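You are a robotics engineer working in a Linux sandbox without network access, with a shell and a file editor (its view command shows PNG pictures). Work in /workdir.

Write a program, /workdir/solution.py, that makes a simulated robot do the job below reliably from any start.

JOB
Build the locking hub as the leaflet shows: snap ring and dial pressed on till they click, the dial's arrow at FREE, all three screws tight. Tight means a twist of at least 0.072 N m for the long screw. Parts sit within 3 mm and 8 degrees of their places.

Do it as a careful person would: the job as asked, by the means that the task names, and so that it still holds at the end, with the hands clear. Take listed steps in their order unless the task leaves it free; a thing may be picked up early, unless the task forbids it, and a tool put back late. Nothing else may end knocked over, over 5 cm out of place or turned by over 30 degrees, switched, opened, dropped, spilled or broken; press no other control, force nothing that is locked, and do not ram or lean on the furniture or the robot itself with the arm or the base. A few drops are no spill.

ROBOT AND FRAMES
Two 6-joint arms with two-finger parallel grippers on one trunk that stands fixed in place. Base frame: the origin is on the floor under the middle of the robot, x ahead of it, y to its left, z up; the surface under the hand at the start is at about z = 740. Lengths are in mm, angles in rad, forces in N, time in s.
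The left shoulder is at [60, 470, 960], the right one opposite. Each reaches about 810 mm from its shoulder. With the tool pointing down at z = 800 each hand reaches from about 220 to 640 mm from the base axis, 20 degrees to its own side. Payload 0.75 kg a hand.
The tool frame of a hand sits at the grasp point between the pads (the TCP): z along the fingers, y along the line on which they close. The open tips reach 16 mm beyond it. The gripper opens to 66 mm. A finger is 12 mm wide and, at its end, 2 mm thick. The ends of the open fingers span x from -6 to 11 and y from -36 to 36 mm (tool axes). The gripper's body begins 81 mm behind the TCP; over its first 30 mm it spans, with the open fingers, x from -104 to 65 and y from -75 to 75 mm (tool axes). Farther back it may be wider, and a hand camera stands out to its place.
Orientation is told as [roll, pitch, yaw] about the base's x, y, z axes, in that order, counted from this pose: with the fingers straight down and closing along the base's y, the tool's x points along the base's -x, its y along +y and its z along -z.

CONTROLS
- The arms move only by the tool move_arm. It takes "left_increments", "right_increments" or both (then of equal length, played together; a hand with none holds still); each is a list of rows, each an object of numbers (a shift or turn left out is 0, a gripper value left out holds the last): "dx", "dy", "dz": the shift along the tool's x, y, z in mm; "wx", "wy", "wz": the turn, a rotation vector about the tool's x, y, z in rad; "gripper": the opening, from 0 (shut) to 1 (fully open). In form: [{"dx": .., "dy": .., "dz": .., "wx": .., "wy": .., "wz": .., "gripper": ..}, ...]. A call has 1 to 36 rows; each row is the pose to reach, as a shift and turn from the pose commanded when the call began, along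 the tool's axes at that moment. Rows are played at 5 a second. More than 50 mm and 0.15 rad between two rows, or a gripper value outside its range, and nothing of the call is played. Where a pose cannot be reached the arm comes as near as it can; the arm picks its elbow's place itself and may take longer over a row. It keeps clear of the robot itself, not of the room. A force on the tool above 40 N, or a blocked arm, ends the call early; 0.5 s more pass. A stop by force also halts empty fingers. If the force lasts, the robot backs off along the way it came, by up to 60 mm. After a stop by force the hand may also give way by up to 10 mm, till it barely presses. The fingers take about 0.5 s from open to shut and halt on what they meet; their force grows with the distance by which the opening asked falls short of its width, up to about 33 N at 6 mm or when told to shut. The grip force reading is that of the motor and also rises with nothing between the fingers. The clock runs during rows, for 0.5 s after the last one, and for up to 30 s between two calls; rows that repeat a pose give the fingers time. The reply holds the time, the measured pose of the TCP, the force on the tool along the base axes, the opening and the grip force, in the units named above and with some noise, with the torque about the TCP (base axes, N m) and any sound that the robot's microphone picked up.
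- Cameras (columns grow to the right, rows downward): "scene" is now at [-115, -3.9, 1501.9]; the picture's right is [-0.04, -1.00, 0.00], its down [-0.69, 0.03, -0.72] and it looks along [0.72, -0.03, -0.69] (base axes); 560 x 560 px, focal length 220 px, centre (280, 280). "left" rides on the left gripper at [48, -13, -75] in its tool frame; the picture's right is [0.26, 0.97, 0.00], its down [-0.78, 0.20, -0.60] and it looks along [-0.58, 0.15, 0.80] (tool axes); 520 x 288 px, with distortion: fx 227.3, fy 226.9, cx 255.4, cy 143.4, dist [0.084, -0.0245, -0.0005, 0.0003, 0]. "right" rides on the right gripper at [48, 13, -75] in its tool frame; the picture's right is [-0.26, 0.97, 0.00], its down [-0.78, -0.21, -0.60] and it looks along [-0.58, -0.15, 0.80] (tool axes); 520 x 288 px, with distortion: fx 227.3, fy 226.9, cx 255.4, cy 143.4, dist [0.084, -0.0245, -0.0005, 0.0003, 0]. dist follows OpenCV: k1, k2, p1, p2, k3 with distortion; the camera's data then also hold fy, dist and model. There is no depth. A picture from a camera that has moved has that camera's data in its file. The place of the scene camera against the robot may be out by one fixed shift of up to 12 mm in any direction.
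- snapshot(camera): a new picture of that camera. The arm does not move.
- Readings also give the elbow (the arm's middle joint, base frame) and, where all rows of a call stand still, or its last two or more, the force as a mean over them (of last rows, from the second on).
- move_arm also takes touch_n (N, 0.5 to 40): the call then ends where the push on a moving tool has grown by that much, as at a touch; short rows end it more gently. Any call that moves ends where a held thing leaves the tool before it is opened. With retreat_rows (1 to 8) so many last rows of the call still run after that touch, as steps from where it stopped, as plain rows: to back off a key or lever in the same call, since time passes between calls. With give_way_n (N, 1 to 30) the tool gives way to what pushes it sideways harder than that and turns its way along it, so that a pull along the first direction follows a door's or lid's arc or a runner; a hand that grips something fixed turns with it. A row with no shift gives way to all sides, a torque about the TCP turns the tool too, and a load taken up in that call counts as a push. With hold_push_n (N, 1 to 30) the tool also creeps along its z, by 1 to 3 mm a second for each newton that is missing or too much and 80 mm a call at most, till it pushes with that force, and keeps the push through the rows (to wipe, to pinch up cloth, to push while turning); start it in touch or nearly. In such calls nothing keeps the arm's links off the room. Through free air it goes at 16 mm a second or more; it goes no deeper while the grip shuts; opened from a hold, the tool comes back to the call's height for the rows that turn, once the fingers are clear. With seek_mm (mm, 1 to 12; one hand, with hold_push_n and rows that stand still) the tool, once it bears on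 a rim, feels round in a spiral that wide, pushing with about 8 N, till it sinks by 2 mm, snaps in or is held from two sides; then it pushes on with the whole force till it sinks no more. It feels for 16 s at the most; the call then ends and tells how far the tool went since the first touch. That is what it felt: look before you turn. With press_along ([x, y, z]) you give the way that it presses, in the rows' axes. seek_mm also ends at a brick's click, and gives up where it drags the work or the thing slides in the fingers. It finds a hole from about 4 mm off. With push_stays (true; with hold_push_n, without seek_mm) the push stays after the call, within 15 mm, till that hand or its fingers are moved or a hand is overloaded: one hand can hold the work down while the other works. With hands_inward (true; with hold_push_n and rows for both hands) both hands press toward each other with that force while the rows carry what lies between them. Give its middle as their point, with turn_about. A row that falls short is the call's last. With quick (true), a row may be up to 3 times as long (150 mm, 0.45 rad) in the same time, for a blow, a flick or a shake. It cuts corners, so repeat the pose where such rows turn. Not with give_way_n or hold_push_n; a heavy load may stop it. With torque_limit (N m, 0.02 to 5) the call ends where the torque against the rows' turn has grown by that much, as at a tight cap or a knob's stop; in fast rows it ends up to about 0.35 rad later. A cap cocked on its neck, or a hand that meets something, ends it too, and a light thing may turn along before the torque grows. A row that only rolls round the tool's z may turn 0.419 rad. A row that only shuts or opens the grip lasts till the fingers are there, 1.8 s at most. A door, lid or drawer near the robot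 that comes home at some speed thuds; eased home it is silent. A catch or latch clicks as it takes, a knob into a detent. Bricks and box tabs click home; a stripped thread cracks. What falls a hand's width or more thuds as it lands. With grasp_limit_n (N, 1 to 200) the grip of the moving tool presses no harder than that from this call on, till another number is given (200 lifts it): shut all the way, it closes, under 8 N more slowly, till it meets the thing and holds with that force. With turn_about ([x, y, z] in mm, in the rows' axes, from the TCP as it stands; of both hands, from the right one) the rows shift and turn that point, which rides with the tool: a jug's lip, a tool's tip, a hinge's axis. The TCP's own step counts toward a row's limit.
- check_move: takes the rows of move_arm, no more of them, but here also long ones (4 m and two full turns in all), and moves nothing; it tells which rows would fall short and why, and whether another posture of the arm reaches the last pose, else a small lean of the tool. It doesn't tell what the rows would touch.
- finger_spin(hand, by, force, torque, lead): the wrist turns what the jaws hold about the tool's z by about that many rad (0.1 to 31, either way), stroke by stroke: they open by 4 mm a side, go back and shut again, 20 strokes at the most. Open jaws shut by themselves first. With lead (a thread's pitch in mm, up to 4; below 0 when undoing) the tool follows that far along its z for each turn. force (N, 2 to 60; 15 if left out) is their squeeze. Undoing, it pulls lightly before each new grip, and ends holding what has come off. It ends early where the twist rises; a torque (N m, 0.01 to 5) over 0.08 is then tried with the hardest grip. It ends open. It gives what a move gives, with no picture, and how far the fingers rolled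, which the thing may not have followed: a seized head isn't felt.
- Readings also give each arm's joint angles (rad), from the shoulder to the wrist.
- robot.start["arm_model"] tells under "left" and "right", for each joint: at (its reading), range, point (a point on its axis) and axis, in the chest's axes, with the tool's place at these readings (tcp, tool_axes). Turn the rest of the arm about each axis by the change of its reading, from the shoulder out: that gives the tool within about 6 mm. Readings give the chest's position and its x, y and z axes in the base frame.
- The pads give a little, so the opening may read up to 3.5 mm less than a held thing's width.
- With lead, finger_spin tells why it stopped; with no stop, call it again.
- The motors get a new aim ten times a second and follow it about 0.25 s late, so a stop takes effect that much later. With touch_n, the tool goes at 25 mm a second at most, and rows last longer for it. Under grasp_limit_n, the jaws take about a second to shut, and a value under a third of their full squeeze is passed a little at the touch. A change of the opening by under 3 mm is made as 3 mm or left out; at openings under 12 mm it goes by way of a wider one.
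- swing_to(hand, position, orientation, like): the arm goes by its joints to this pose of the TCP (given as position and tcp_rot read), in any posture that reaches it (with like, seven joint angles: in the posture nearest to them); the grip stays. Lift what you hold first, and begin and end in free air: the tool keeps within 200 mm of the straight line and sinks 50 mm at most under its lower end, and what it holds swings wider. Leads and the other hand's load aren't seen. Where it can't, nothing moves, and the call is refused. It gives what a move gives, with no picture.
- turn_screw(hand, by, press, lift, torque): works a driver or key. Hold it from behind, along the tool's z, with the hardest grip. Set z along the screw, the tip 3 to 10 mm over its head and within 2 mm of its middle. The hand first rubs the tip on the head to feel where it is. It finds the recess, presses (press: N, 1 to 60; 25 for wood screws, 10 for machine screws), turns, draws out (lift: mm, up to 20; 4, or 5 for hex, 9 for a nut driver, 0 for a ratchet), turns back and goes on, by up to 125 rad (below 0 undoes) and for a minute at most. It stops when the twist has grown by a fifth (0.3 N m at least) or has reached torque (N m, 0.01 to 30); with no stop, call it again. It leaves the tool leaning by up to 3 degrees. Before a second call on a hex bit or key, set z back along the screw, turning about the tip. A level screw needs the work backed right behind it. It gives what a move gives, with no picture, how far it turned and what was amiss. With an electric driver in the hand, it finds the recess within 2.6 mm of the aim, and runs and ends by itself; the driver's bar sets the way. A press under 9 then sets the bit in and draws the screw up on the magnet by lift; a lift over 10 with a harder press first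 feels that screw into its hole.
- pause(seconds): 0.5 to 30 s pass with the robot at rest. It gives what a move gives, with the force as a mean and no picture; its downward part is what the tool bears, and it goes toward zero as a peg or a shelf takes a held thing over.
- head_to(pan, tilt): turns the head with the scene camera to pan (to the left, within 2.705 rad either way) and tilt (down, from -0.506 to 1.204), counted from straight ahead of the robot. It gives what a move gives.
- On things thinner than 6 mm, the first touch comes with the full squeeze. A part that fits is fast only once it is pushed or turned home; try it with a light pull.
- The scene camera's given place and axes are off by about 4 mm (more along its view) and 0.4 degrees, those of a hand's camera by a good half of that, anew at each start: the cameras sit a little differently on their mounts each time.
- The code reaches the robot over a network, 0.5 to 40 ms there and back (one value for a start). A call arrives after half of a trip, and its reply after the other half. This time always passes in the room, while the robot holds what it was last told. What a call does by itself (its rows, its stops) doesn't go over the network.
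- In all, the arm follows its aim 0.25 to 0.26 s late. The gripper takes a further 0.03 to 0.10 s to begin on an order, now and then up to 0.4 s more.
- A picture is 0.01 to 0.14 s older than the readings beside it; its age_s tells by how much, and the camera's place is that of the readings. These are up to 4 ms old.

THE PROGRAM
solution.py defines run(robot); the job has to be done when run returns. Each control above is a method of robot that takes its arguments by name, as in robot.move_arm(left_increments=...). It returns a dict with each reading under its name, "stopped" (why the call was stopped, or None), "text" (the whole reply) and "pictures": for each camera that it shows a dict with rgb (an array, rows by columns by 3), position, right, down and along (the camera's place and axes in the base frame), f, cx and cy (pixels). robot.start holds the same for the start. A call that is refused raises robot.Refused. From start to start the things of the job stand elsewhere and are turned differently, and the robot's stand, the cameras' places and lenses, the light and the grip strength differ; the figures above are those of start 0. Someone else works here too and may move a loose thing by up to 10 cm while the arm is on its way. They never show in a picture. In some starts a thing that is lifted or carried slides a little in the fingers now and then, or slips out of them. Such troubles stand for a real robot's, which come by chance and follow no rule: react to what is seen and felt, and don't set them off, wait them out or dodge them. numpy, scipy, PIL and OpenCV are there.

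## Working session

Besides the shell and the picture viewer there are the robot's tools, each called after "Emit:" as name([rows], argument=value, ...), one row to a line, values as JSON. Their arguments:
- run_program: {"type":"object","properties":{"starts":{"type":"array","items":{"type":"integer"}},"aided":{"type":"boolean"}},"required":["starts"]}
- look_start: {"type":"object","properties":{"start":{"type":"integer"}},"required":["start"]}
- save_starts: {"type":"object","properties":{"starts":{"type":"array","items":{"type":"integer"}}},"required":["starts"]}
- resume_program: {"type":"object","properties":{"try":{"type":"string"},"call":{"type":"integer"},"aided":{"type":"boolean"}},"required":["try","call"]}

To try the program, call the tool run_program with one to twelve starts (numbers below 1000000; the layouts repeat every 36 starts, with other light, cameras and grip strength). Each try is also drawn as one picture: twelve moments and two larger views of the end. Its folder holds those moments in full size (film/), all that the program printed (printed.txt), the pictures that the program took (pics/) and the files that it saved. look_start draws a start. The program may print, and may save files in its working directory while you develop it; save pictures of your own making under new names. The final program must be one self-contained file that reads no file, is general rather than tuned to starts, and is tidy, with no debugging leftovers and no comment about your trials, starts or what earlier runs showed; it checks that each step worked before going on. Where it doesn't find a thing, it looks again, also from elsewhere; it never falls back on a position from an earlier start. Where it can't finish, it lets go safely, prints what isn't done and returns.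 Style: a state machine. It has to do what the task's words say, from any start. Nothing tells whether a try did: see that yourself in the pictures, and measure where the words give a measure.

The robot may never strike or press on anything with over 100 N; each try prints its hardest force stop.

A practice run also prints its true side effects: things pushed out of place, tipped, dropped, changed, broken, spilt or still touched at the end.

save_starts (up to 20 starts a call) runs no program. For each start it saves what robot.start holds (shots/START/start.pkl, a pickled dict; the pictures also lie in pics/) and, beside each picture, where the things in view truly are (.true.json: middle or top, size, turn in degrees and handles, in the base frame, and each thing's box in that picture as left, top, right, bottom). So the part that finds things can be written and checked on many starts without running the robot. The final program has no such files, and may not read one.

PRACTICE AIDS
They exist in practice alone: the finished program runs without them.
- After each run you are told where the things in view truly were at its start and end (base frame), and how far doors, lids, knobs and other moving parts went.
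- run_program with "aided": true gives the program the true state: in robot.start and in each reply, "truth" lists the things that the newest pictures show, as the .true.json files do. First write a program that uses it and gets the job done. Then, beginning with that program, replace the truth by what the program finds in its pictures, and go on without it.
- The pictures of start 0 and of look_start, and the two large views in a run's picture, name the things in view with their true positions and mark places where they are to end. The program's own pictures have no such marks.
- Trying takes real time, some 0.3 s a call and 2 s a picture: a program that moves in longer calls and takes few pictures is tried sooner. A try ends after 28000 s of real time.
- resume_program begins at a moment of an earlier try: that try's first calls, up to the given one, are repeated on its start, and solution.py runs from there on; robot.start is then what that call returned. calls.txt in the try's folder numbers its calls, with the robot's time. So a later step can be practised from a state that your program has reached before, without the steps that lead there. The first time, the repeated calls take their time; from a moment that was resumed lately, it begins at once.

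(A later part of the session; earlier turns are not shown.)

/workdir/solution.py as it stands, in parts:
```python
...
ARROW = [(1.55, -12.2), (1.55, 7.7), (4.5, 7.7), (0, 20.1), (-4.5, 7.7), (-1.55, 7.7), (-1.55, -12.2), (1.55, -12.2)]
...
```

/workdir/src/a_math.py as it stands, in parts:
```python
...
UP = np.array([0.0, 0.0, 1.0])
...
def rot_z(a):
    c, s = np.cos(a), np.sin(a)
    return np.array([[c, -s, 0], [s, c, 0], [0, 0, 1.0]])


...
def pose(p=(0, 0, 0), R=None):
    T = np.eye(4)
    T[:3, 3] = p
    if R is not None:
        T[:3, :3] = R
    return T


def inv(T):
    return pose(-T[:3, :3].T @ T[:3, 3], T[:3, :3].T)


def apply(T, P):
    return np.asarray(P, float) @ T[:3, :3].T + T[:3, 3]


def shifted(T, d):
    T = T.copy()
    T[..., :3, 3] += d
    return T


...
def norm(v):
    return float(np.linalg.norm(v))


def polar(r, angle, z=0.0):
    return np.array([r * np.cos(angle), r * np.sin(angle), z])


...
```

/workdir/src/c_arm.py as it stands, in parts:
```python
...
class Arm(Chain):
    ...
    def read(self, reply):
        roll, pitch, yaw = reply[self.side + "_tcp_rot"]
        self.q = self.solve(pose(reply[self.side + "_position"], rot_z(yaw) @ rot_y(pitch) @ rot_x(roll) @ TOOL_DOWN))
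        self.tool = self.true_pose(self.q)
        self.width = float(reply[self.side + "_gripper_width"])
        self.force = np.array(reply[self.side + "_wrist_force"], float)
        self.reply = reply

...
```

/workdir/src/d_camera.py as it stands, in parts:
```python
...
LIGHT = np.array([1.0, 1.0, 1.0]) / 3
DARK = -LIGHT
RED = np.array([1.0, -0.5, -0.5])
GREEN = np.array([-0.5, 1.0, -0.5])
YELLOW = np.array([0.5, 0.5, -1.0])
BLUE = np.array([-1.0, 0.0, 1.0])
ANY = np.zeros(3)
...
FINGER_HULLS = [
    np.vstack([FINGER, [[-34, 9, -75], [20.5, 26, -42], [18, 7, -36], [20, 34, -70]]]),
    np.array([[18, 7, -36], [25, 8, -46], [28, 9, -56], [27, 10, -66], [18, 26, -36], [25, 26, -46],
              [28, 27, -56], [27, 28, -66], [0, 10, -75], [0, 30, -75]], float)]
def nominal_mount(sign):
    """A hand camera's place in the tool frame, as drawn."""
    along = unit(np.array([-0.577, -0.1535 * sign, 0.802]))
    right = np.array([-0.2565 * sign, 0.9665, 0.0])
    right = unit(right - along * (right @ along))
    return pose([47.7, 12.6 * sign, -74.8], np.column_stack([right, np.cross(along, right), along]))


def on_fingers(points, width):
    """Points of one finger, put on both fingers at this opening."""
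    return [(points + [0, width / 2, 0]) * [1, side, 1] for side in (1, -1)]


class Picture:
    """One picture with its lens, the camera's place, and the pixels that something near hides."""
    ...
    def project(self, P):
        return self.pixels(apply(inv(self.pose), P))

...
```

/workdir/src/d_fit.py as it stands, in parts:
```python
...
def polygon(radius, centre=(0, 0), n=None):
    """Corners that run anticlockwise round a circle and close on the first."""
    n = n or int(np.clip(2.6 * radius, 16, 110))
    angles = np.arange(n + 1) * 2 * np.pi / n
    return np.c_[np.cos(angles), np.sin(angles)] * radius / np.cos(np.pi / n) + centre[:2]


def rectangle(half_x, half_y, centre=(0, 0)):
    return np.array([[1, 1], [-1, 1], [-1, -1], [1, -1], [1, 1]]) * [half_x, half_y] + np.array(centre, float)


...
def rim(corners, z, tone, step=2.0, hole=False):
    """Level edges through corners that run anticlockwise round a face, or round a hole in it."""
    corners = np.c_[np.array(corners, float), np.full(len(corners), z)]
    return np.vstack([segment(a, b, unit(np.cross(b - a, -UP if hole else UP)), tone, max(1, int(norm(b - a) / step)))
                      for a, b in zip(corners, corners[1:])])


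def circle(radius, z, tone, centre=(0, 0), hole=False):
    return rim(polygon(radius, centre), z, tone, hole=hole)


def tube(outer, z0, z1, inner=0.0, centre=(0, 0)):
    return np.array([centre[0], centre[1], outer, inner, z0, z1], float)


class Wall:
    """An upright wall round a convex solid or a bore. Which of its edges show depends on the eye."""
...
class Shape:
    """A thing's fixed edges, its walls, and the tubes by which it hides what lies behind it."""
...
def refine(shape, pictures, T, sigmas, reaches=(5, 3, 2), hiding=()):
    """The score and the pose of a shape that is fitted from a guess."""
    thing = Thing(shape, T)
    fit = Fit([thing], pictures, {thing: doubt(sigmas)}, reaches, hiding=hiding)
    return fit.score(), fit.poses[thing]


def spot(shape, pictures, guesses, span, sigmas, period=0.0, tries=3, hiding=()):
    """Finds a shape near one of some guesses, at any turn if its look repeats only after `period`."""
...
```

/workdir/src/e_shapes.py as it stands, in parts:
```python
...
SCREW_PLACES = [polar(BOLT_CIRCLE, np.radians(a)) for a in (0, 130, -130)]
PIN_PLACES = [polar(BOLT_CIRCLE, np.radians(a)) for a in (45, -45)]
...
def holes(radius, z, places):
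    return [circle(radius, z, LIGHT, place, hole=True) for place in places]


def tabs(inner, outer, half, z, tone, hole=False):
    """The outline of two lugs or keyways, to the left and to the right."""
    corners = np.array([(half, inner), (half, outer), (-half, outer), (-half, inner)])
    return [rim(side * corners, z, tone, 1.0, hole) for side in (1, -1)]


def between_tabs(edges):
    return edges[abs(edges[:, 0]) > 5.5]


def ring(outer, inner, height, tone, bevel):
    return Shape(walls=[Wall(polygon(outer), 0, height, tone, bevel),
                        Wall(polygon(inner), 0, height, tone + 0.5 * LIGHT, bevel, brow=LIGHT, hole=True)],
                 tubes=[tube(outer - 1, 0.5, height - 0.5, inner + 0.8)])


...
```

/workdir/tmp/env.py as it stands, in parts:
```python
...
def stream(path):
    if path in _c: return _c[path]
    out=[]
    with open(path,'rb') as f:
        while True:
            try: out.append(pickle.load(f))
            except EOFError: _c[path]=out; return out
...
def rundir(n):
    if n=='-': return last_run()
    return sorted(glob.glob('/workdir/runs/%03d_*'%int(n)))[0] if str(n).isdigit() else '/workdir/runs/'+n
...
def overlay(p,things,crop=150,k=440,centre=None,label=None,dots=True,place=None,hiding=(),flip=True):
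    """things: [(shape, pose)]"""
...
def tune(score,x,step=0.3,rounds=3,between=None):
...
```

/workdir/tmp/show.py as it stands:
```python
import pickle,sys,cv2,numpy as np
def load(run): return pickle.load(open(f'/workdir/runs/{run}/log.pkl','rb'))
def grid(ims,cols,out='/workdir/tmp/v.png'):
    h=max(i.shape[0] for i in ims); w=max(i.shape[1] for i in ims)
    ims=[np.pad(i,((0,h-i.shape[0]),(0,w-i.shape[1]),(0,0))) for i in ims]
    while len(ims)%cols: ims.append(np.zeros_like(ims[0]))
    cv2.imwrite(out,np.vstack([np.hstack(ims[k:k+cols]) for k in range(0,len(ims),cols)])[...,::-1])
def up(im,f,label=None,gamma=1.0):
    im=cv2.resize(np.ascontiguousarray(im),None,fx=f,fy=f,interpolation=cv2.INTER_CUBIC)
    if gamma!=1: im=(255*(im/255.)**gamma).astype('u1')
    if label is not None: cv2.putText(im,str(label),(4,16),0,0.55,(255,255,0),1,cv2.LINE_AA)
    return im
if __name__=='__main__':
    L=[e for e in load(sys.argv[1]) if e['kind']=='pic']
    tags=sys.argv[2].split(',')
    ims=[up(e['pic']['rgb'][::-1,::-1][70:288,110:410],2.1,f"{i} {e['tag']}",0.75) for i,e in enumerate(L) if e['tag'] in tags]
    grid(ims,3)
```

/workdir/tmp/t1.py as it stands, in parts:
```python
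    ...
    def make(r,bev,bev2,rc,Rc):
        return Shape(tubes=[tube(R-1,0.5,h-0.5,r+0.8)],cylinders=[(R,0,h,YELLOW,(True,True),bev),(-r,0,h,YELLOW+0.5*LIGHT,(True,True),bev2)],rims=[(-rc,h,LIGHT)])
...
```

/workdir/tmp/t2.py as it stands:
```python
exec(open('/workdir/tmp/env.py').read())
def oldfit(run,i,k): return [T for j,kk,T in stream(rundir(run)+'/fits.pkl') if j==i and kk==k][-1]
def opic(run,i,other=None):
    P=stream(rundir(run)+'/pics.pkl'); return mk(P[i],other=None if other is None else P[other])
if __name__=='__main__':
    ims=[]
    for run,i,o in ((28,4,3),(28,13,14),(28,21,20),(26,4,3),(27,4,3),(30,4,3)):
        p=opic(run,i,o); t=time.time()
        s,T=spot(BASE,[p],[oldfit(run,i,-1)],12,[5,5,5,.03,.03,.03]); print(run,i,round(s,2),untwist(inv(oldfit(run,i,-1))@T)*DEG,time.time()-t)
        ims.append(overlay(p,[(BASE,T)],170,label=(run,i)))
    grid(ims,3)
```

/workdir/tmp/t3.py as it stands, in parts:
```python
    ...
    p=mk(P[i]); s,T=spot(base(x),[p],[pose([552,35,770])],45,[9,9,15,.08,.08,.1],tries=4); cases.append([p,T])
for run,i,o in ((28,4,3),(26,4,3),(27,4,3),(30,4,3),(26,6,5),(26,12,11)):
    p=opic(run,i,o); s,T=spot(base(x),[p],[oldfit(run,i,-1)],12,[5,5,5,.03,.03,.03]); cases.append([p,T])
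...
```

View /workdir/tmp/v.png

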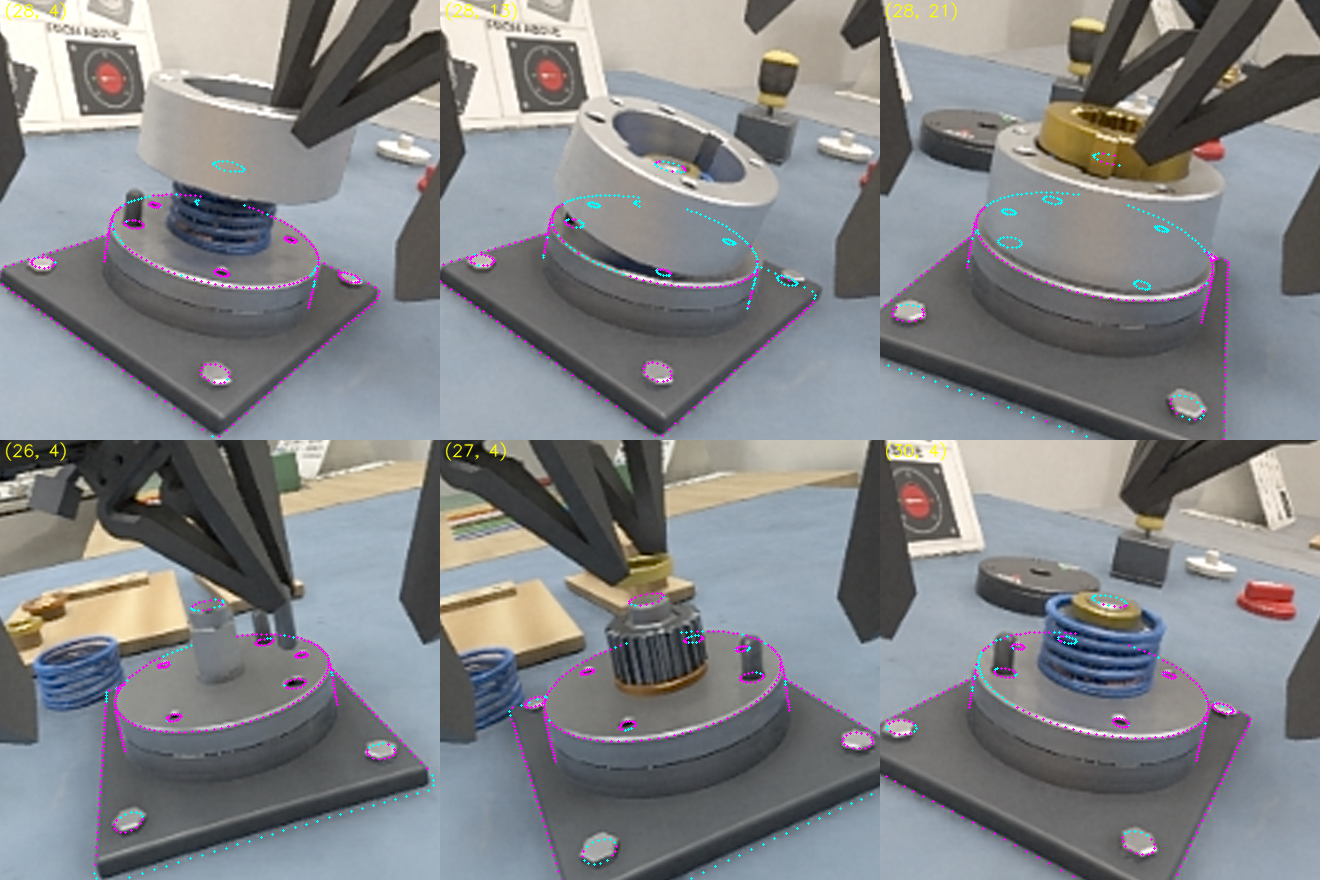

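```bash
cd /workdir && python3 - <<'EOF'
exec(open('/workdir/tmp/env.py').read())
for r in (25,26,27,28,30):
    P=stream(rundir(r)+'/pics.pkl'); F=stream(rundir(r)+'/fits.pkl')
    print(r,' '.join('%d%s:%s'%(i,P[i]['side'][0],','.join(str(k) for j,k,T in F if j==i)) for i in range(len(P))))
EOF
sed -i 's/(26,6,5),(26,12,11)/(26,6,5)/' tmp/t3.py; time python3 tmp/t3.py
```

```text
25 0l: 1l: 2l: 3l: 4l: 5l: 6l: 7l: 8l:-1,0 9r:-1,0 10r: 11r: 12r: 13r: 14r: 15r: 16r: 17r: 18l:-1,0 19r:-1,0
26 0l:1 1l:1 2l:1 3l:-1,1 4r:-1,1 5l:-1,1 6r:-1,1 7l:-1,1 8r:-1,1 9r: 10r: 11r: 12r: 13r: 14r: 15l:-1,1 16r:-1,1 17l:2 18l:2 19l:2 20l:-1,2 21r:-1,2 22l:-1,2 23r:-1,2 24l:-1,2 25r:-1,2 26l:3 27l:3 28l:3 29l:-1,3 30r:-1,3 31l:-1,3 32r:-1,3 33l:-1,3 34r:-1,3 35l:4 36l:4 37l:4 38l:-1,4 39r:-1,4 40l:-1,4 41r:-1,4 42l:-1,4 43r:-1,4
27 0l:4 1l:4 2l:4 3l:-1,4 4r:-1,4 5l:-1,4 6r:-1,4 7l: 8l: 9l: 10l: 11l:-1,4 12r:-1,4 13r: 14r: 15r: 16r: 17r: 18r: 19r: 20l:-1,4 21r:-1,4 22l:5 23l:5 24l:5 25l:-1,5 26r:-1,5 27l:-1,5 28r:-1,5 29l:-1,5 30r:-1,5
28 0r:6 1r:6 2r:6 3r:-1,6 4l:-1,6 5r:-1,6 6l:-1,6 7r:-1,6 8l:-1,6 9r:-1,6 10l:-1,6 11r:-1,6 12l:-1,6 13l:-1,6 14r:-1,6 15r:7 16r:7 17r:7 18r:-1,7 19l:-1,7 20r:-1,7 21l:-1,7 22r:-1,7 23l:-1,7 24r:-1,7 25l:-1,7 26r:-1,7 27l:-1,7 28l:-1,7 29r:-1,7
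30 0r:8 1r:8 2r:8 3r:-1,8 4l:-1,8 5r: 6l: 7r: 8l: 9r:-1,8 10l:-1,8 11l:-1,8 12r:-1,8 13r:9 14r:9 15r:9 16r:9 17l:9 18l:9 19l:9
[0.87 0.72 0.72 0.73 0.74 0.81 0.74 0.73 0.76 0.73 0.8  0.83 0.8  0.8  0.82]
[0.9  0.77 0.79 0.81 0.82 0.85 0.8  0.8  0.79 0.77 0.81 0.84 0.82 0.81 0.84]
[0.87 0.8  0.81 0.8  0.82 0.84 0.82 0.81 0.79 0.77 0.82 0.85 0.83 0.83 0.86]
[0.89 0.81 0.82 0.83 0.84 0.87 0.83 0.83 0.82 0.81 0.82 0.86 0.84 0.83 0.87]
dims [ 58.64  70.79 -22.   -29.03   0.41  46.37  58.44 -18.16   5.14  48.03  -0.08   2.4    4.04   6.74  33.14] score 0.842
[0.9  0.81 0.83 0.83 0.84 0.87 0.83 0.83 0.82 0.82 0.82 0.86 0.83 0.83 0.87]
real	0m19.060s
user	0m18.890s
sys	0m0.341s
```

```bash
cd /workdir && python3 - <<'EOF'
s=open('src/e_shapes.py').read()
a=s.index('BASE = '); b=s.index('PIN = ')
s=s[:a]+'''BASE = Shape([*holes(2.45, 0, SCREW_PLACES), *holes(4.05, 0, PIN_PLACES), circle(6.75, 33.1, ANY),
              *[circle(5.1, -18.2, LIGHT, corner) for corner in rectangle(46.35, 58.4)[:4]]],
             [Wall(rectangle(58.6, 70.75), -29, -22, DARK, 0.4, step=4.0),
              Wall(polygon(48.05), -22, 0, ANY, 0.0, foot=False, brow=ANY)],
             [tube(47.0, -22, -0.5), tube(9.5, 0, 24), tube(7.5, 0, 32)])
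'''+s[b:]
open('src/e_shapes.py','w').write(s)
EOF
cat > tmp/t4.py <<'EOF'
exec(open('/workdir/tmp/t2.py').read().split("if __name__")[0])
def pcase(run,i,k,other=None,d=(0,0,0)):
    return [opic(run,i,other),shifted(oldfit(run,i,k),d)]
def work(make,x,cases,period=0,span=12,step=0.4,crop=150,show=None,rounds=4,D=(5,5,5,.1,.1,.08)):
    for c in cases:
        c[1]=max((spot(make(x),[c[0]],[shifted(c[1],UP*z)],span,np.array(D),0) for z in (0,-4,4)),key=lambda r:r[0])[1]
    def between(x):
        sh=make(x); r=[refine(sh,[p],T,D,(3,2,2)) for p,T in cases]
        for c,(s,T) in zip(cases,r): c[1]=T
        return np.array([s for s,T in r])
    print(between(x))
    def score(x):
        sh=make(x); return np.mean([refine(sh,[p],T,D,(2,))[0] for p,T in cases])
    x=tune(score,x,step,rounds,between); print(between(x))
    return [overlay(cases[k][0],[(make(x),cases[k][1])],crop,330) for k in (show or range(len(cases)))]
def body(x):
    ro,ri,h1,h2,ko,kh,rw,bev=x
    return Shape([circle(ro, 34, LIGHT), between_tabs(circle(ri, 34, LIGHT, hole=True)), *holes(h1, 34, SCREW_PLACES),
              *holes(h2, 34, PIN_PLACES), *tabs(32, ko, kh, 34, LIGHT, hole=True)],
             [Wall(polygon(rw), 0, 34, ANY, bev, top=False)], [tube(44.2, 0.5, 33.5, 31.5)])
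def clutch(x):
    lo,lh,bev,ri=x
    return Shape([*tabs(30, lo, lh, 14, ANY),circle(ri,14,LIGHT,hole=True)], [Wall(polygon(29.5), 0, 14, YELLOW,bev, brow=LIGHT)], [tube(28.7, 0.5, 13.5, 20)])
def cover(x):
    rc,h,bev,dr,dy=x
    return Shape([circle(rc, 20, ANY, hole=True), *holes(h, 20, SCREW_PLACES), circle(dr, 20, GREEN, (0, dy)),
               circle(dr, 20, RED, (0, -dy))], [Wall(polygon(45.0), 0, 20, DARK,bev, brow=ANY)], [tube(44.2, 0.5, 19.5, 7.5)])
if __name__=='__main__':
    ims=work(body,[44.6,31.3,3.2,4.45,35.3,4.4,45,.3],[pcase(28,0,6),pcase(28,1,6),pcase(28,2,6),pcase(28,3,6),pcase(28,4,6,3,(2,-10,3)),pcase(28,6,6,5,(2,-10,3)),pcase(28,8,6,7,(2,-10,3))],crop=190,show=(0,3,4,5))
    ims+=work(clutch,[33.3,3.1,.3,20],[pcase(28,15,7),pcase(28,16,7),pcase(28,17,7),pcase(28,20,7),pcase(28,21,7,20),pcase(28,23,7,22)],crop=150,show=(0,1,3,4))
    ims+=work(cover,[8.4,3,.3,3.2,30.6],[pcase(30,i,9) for i in (13,14,15,16,17,18)],crop=230,show=(0,1,2,4))
    grid(ims,4)
EOF
time python3 tmp/t4.py
```

```text
[0.73 0.6  0.61 0.58 0.59 0.67 0.67]
dims [45.   30.1   2.94  3.89 35.06  3.94 45.09  0.54] score 0.756
[0.83 0.82 0.76 0.76 0.65 0.72 0.75]
[0.56 0.6  0.54 0.59 0.74 0.79]
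dims [33.65  3.01  0.24 17.23] score 0.712
[0.71 0.64 0.65 0.67 0.75 0.81]
[0.81 0.67 0.7  0.68 0.75 0.64]
dims [ 7.46  3.   -0.01  2.88 30.51] score 0.787
[0.82 0.86 0.77 0.82 0.77 0.67]
real	0m16.945s
user	0m16.814s
sys	0m0.349s
```

View /workdir/tmp/v.png

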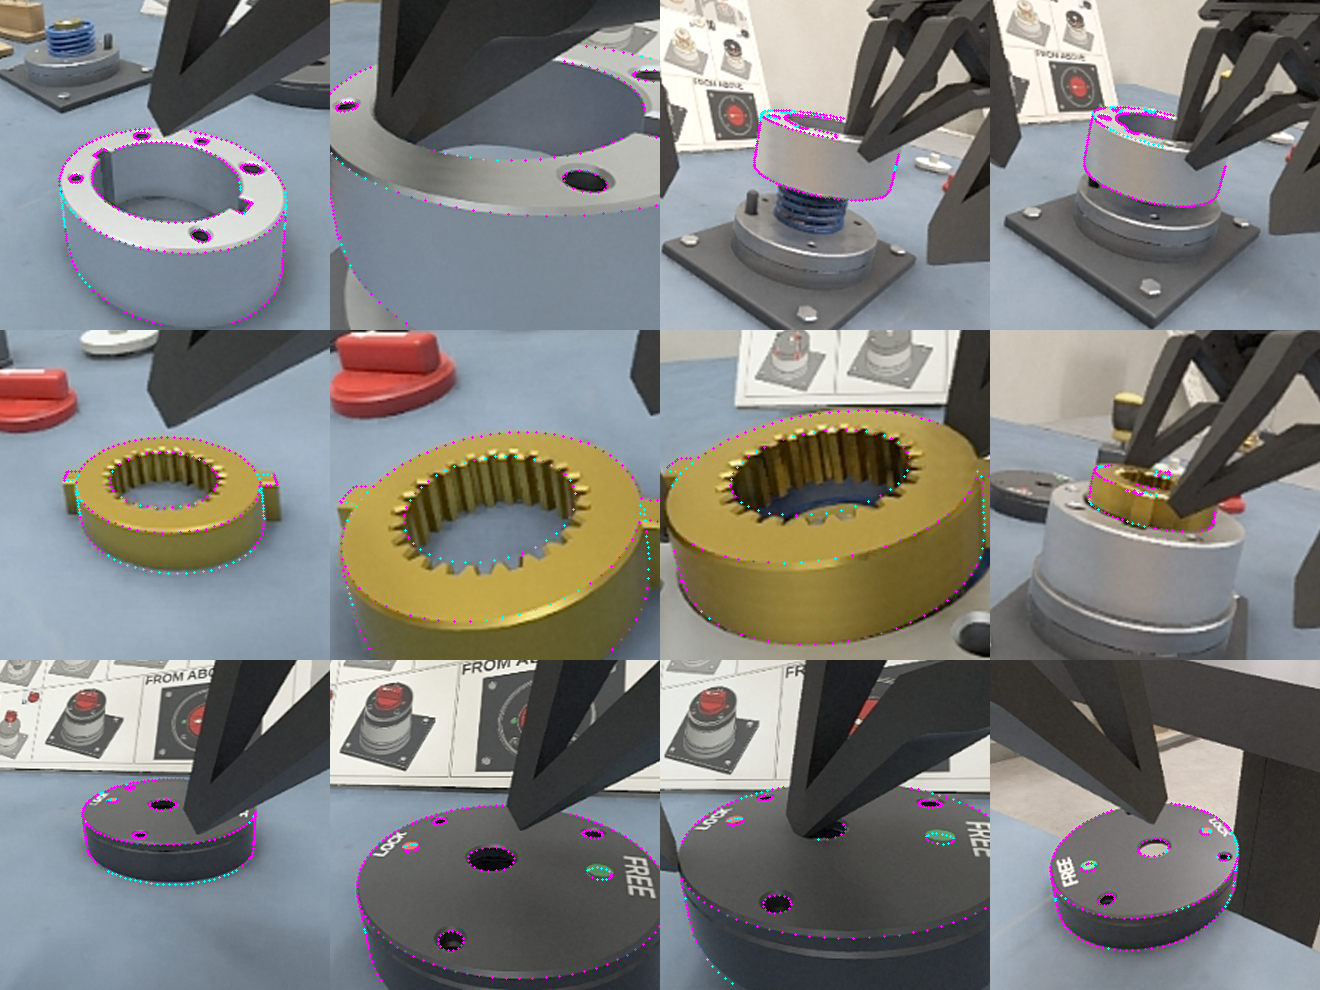

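```bash
cd /workdir && cat > tmp/t5.py <<'EOF'
exec(open('/workdir/tmp/t4.py').read().split("if __name__")[0])
def clutch(x):
    lo,lh,bev,z0,rb=x
    lugs=[Wall(rectangle(lh,(lo-28)/2,(0,s*(lo+28)/2)),z0,14,YELLOW,bev,step=1.5) for s in (1,-1)]
    return Shape([], [Wall(polygon(29.5), z0, 14, YELLOW,bev),*lugs], [tube(28.9, 0.5, 13.6, 18),*[tube(2.6,0.5,13.6,centre=(0,s*30.5)) for s in (1,-1)]])
def cover(x):
    rc,h,bev,dr,dy,dg,z0=x
    return Shape([circle(rc, 20, ANY, hole=True), *holes(h, 20, SCREW_PLACES), circle(dg, 20, GREEN, (0, dy)),
               circle(dr, 20, RED, (0, -dy))], [Wall(polygon(45.0), z0, 20, DARK,bev, brow=ANY)], [tube(44.2, 0.5, 19.5, 7.5)])
def gear(x):
    r,bev,h,z0=x
    return Shape([rim([polar(h, k * np.pi / 3 + np.pi / 6)[:2] for k in range(7)], 20, LIGHT, 1.5, hole=True)],
             [Wall(polygon(r), z0, 20, DARK, bev)], [tube(17.5, 0.6, 19.4, 12.5)])
def spring(x):
    ri,zi,bev,z0,r=x
    return Shape([circle(ri, zi, BLUE, hole=True)], [Wall(polygon(r), z0, 26, BLUE, bev)], [tube(23.5, 1, 24, 21.5)])
if __name__=='__main__':
    ims=work(clutch,[33.6,3.1,.3,0,0],[pcase(28,15,7),pcase(28,16,7),pcase(28,17,7),pcase(28,20,7),pcase(28,21,7,20),pcase(28,23,7,22)],crop=150,show=(0,1,4))
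    ims+=work(cover,[7.5,3,.3,2.8,30.6,3.2,0],[pcase(30,i,9) for i in (13,14,15,16,17,18)],crop=230,show=(1,))
    ims+=work(gear,[18.4,.5,11.8,0],[pcase(26,i,3) for i in (26,27,28,29,31,33)]+[pcase(26,i,3,i-1) for i in (30,32,34)],crop=120,show=(0,1,3,6))
    ims+=work(spring,[20.8,24.5,.6,0,24.5],[pcase(27,i,5) for i in (22,23,24,25,29)]+[pcase(27,i,5,i-1) for i in (26,28,30)],crop=150,show=(0,1,3,5))
    work(lambda x:ring(19,x[0],4,YELLOW,x[1]),[11.5,.35],[pcase(26,i,2) for i in (17,18,19,20,24)]+[pcase(26,i,2,i-1) for i in (21,25)])
    work(lambda x:ring(14,x[0],6,YELLOW,x[1]),[8.5,.3],[pcase(27,i,4) for i in (0,1,2,3,5,20)]+[pcase(27,i,4,i-1) for i in (4,6,21)])
    work(lambda x:Shape(walls=[Wall(polygon(x[0]), 0, 26, DARK, x[1])], tubes=[tube(3.4, 0.6, 25.4)]),[4,.5],[pcase(26,i,1) for i in (0,1,2,3)]+[pcase(26,i,1,i-1) for i in (4,)],span=4)
    grid(ims,4)
EOF
time python3 tmp/t5.py
```

```text
Traceback (most recent call last):
  File "/workdir/tmp/t5.py", line 1, in <module>
    exec(open('/workdir/tmp/t4.py').read().split("if __name__")[0])
    ~~~~^^^^^^^^^^^^^^^^^^^^^^^^^^^^^^^^^^^^^^^^^^^^^^^^^^^^^^^^^^^
  File "<string>", line 1
    exec(open('/workdir/tmp/t2.py').read().split("
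                                                 ^
SyntaxError: unterminated string literal (detected at line 1)

real	0m0.048s
user	0m0.044s
sys	0m0.004s
```

```bash
cd /workdir && python3 - <<'EOF'
a=open('tmp/t2.py').read().split("if __name__")[0]
b=open('tmp/t4.py').read().split('\n',1)[1].split('def body')[0]
open('tmp/tl.py','w').write(a+b)
s=open('tmp/t5.py').read().split('\n',1)[1]
open('tmp/t5.py','w').write("exec(open('/workdir/tmp/tl.py').read())\n"+s)
EOF
time python3 tmp/t5.py
```

```text
[0.83 0.79 0.75 0.79 0.81 0.8 ]
dims [33.78  3.64 -0.1   0.88  0.  ] score 0.805
[0.85 0.83 0.76 0.81 0.77 0.79]
[0.84 0.72 0.7  0.73 0.74 0.6 ]
dims [ 7.5   2.91  0.06  3.6  30.9   3.37  0.58] score 0.777
[0.92 0.84 0.71 0.77 0.8  0.63]
[0.81 0.74 0.64 0.65 0.68 0.7  0.94 0.99 0.69]
dims [18.66  0.5  11.65  0.  ] score 0.775
[0.9  0.77 0.64 0.7  0.67 0.68 0.93 0.99 0.67]
[0.68 0.64 0.57 0.56 0.76 0.76 0.83 0.72]
dims [20.24 24.83 -0.04  0.53 24.5 ] score 0.816
[0.83 0.84 0.65 0.67 0.96 0.87 0.9  0.81]
[0.74 0.88 0.8  0.79 0.26 0.87 0.31]
dims [11.5   0.35] score 0.663
[0.74 0.87 0.8  0.79 0.25 0.86 0.33]
[0.84 0.85 0.84 0.84 0.74 0.75 0.58 0.72 0.57]
dims [8.44 0.3 ] score 0.760
[0.85 0.87 0.86 0.87 0.78 0.74 0.59 0.71 0.58]
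[1.   0.95 0.98 0.96 0.99]
dims [3.91 0.9 ] score 0.976
[1.   0.92 0.94 0.95 0.99]
real	0m17.439s
user	0m17.153s
sys	0m0.560s
```

View /workdir/tmp/v.png

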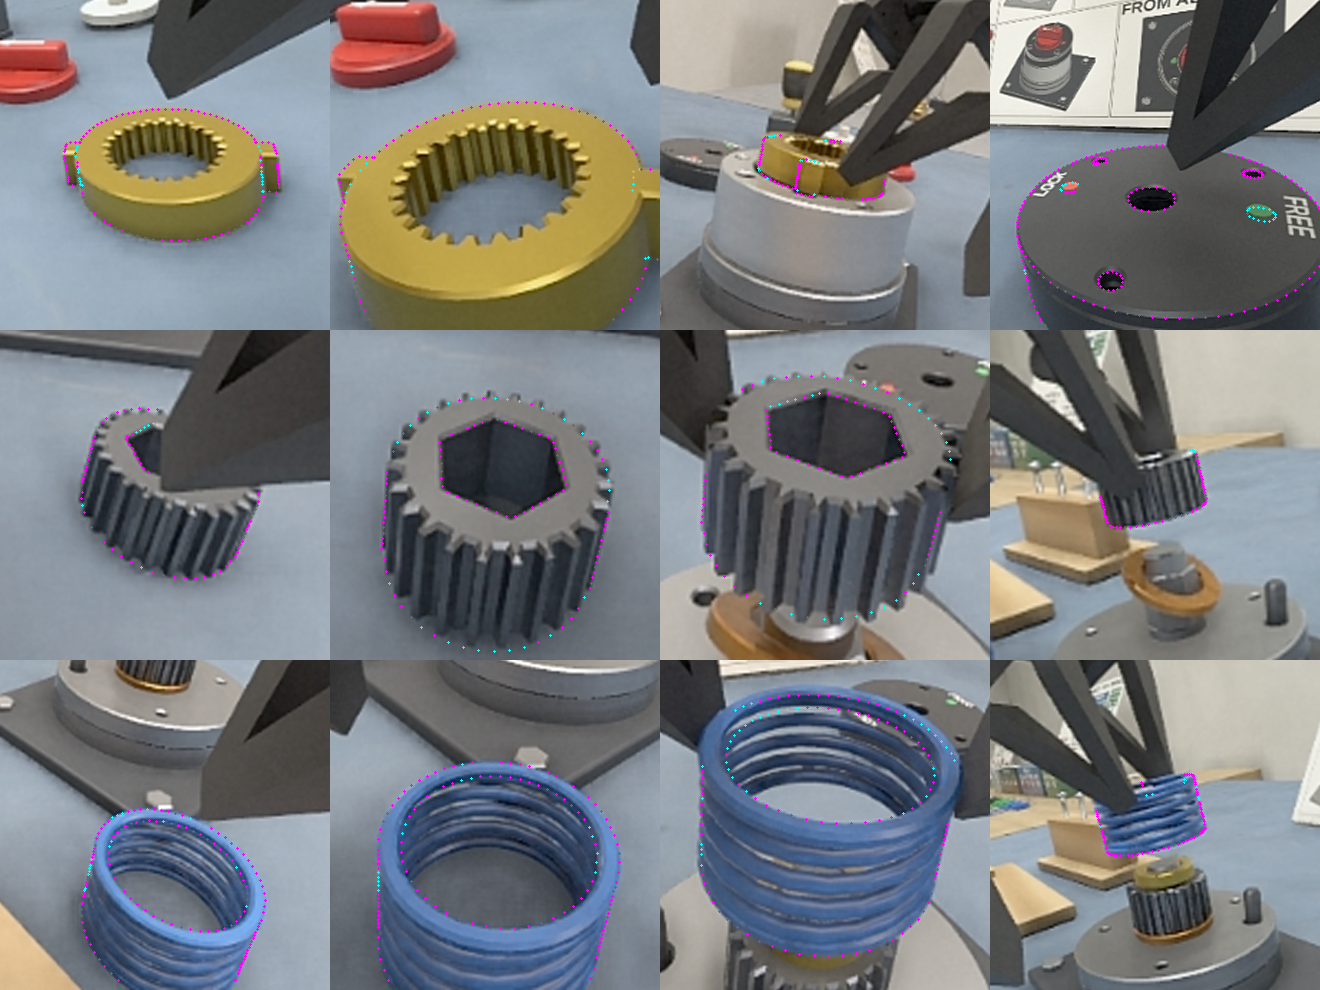

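```bash
cd /workdir && cat > tmp/t6.py <<'EOF'
exec(open('/workdir/tmp/tl.py').read())
L=[e for e in load('007_start12') if e['kind']=='pic']
def tcases(name,sh,span=30,period=0):
    out=[]
    for e in [e for e in L if e['tag']==name]:
        p=Picture(e['pic'])
        for H in FINGER_HULLS:
            for V in on_fingers(H,e['width']): p.cover(apply(p.pose@inv(nominal_mount(1 if e['side']=='right' else -1)),V))
        ts=[t for t in e['truth'] if t['name']==name]
        t=min(ts,key=lambda t:norm(p.project(np.array(t['centre'],float))-[255,100]))
        T=pose([*t['centre'][:2],t['foot_top_z'][0]],rot_z(np.radians(t['yaw'])+np.pi/2))
        s,T=max((spot(sh,[p],[shifted(T,UP*z)],span,np.array([8,8,10,.06,.06,.1])) for z in (0,-8,8)),key=lambda r:r[0]); out.append([p,T])
    return out
def cam(x):
    z0,z1,rt,rs,bev=x
    return Shape([circle(rt, 26, ANY)], [Wall(polygon(27.0), z0, z1, LIGHT,bev), Wall(polygon(rs), z1, 26, ANY, foot=False, top=False)],
            [tube(26.3, z0+.5, z1-.5), tube(6.4, z1-1, 25.5)])
def dial(x):
    z1,hx,hy,bev,b2,z0=x
    return Shape([rim(ARROW, 25, LIGHT, 1.3)], [Wall(polygon(26.5), z0, z1, RED,b2), Wall(rectangle(hx, hy), z1, 25, RED, bev, foot=False)],
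             [tube(25.7, 0.5, 6.5), *[tube(5.9, 6, 24.3, centre=(0, y)) for y in np.linspace(-16.5, 16.5, 9)]])
def screw(x):
    rh,zh,rs,bev=x
    return Shape(walls=[Wall(polygon(rh), zh, 64, ANY,bev), Wall(polygon(rs), 40, zh, ANY, top=False,foot=False)], tubes=[tube(3.8, zh+.3, 63.6)])
def spring(x):
    ri,bev,z0,r=x
    return Shape([], [Wall(polygon(r), z0, 26, BLUE, bev),Wall(polygon(ri), z0, 26, BLUE, bev,hole=True)], [tube(23.5, 1, 25, 21.5)])
x=[9,14,6.5,7,.3]; ims=work(cam,x,tcases('nylon cam',cam(x)),crop=130,show=(0,1,3,4))
x=[7,6.5,23,.6,.3,0]; ims+=work(dial,x,tcases('hub dial',dial(x)),crop=130,show=(0,1,3,4))
x=[4.25,60,2.5,.3]; ims+=work(screw,x,tcases('long screw',screw(x),20),crop=70,span=3,show=(1,2))
ims+=work(spring,[20.5,.3,0,24.5],[pcase(27,i,5) for i in (22,23,24,25,29)]+[pcase(27,i,5,i-1) for i in (26,28,30)],crop=150,show=(1,3))
grid(ims,4)
EOF
time python3 tmp/t6.py
```

```text
[0.87 0.85 0.82 0.83 0.8 ]
dims [ 9.01 17.13  6.9   7.    0.3 ] score 0.882
[0.86 0.91 0.9  0.85 0.85]
[0.84 0.86 0.88 0.84 0.78]
dims [ 8.17  6.12 21.74  0.36  0.3   1.44] score 0.912
[0.95 0.95 0.96 0.87 0.82]
[0.84 0.8  0.76 0.81 0.87]
dims [ 3.63 60.03  2.35  1.1 ] score 0.857
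[0.93 0.99 0.97 0.78 0.52]
[0.79 0.81 0.66 0.69 0.77 0.9  0.93 0.8 ]
dims [20.38 -0.1   0.56 24.34] score 0.864
[0.91 0.87 0.81 0.8  0.86 0.92 0.94 0.8 ]
real	0m11.256s
user	0m11.124s
sys	0m0.417s
```

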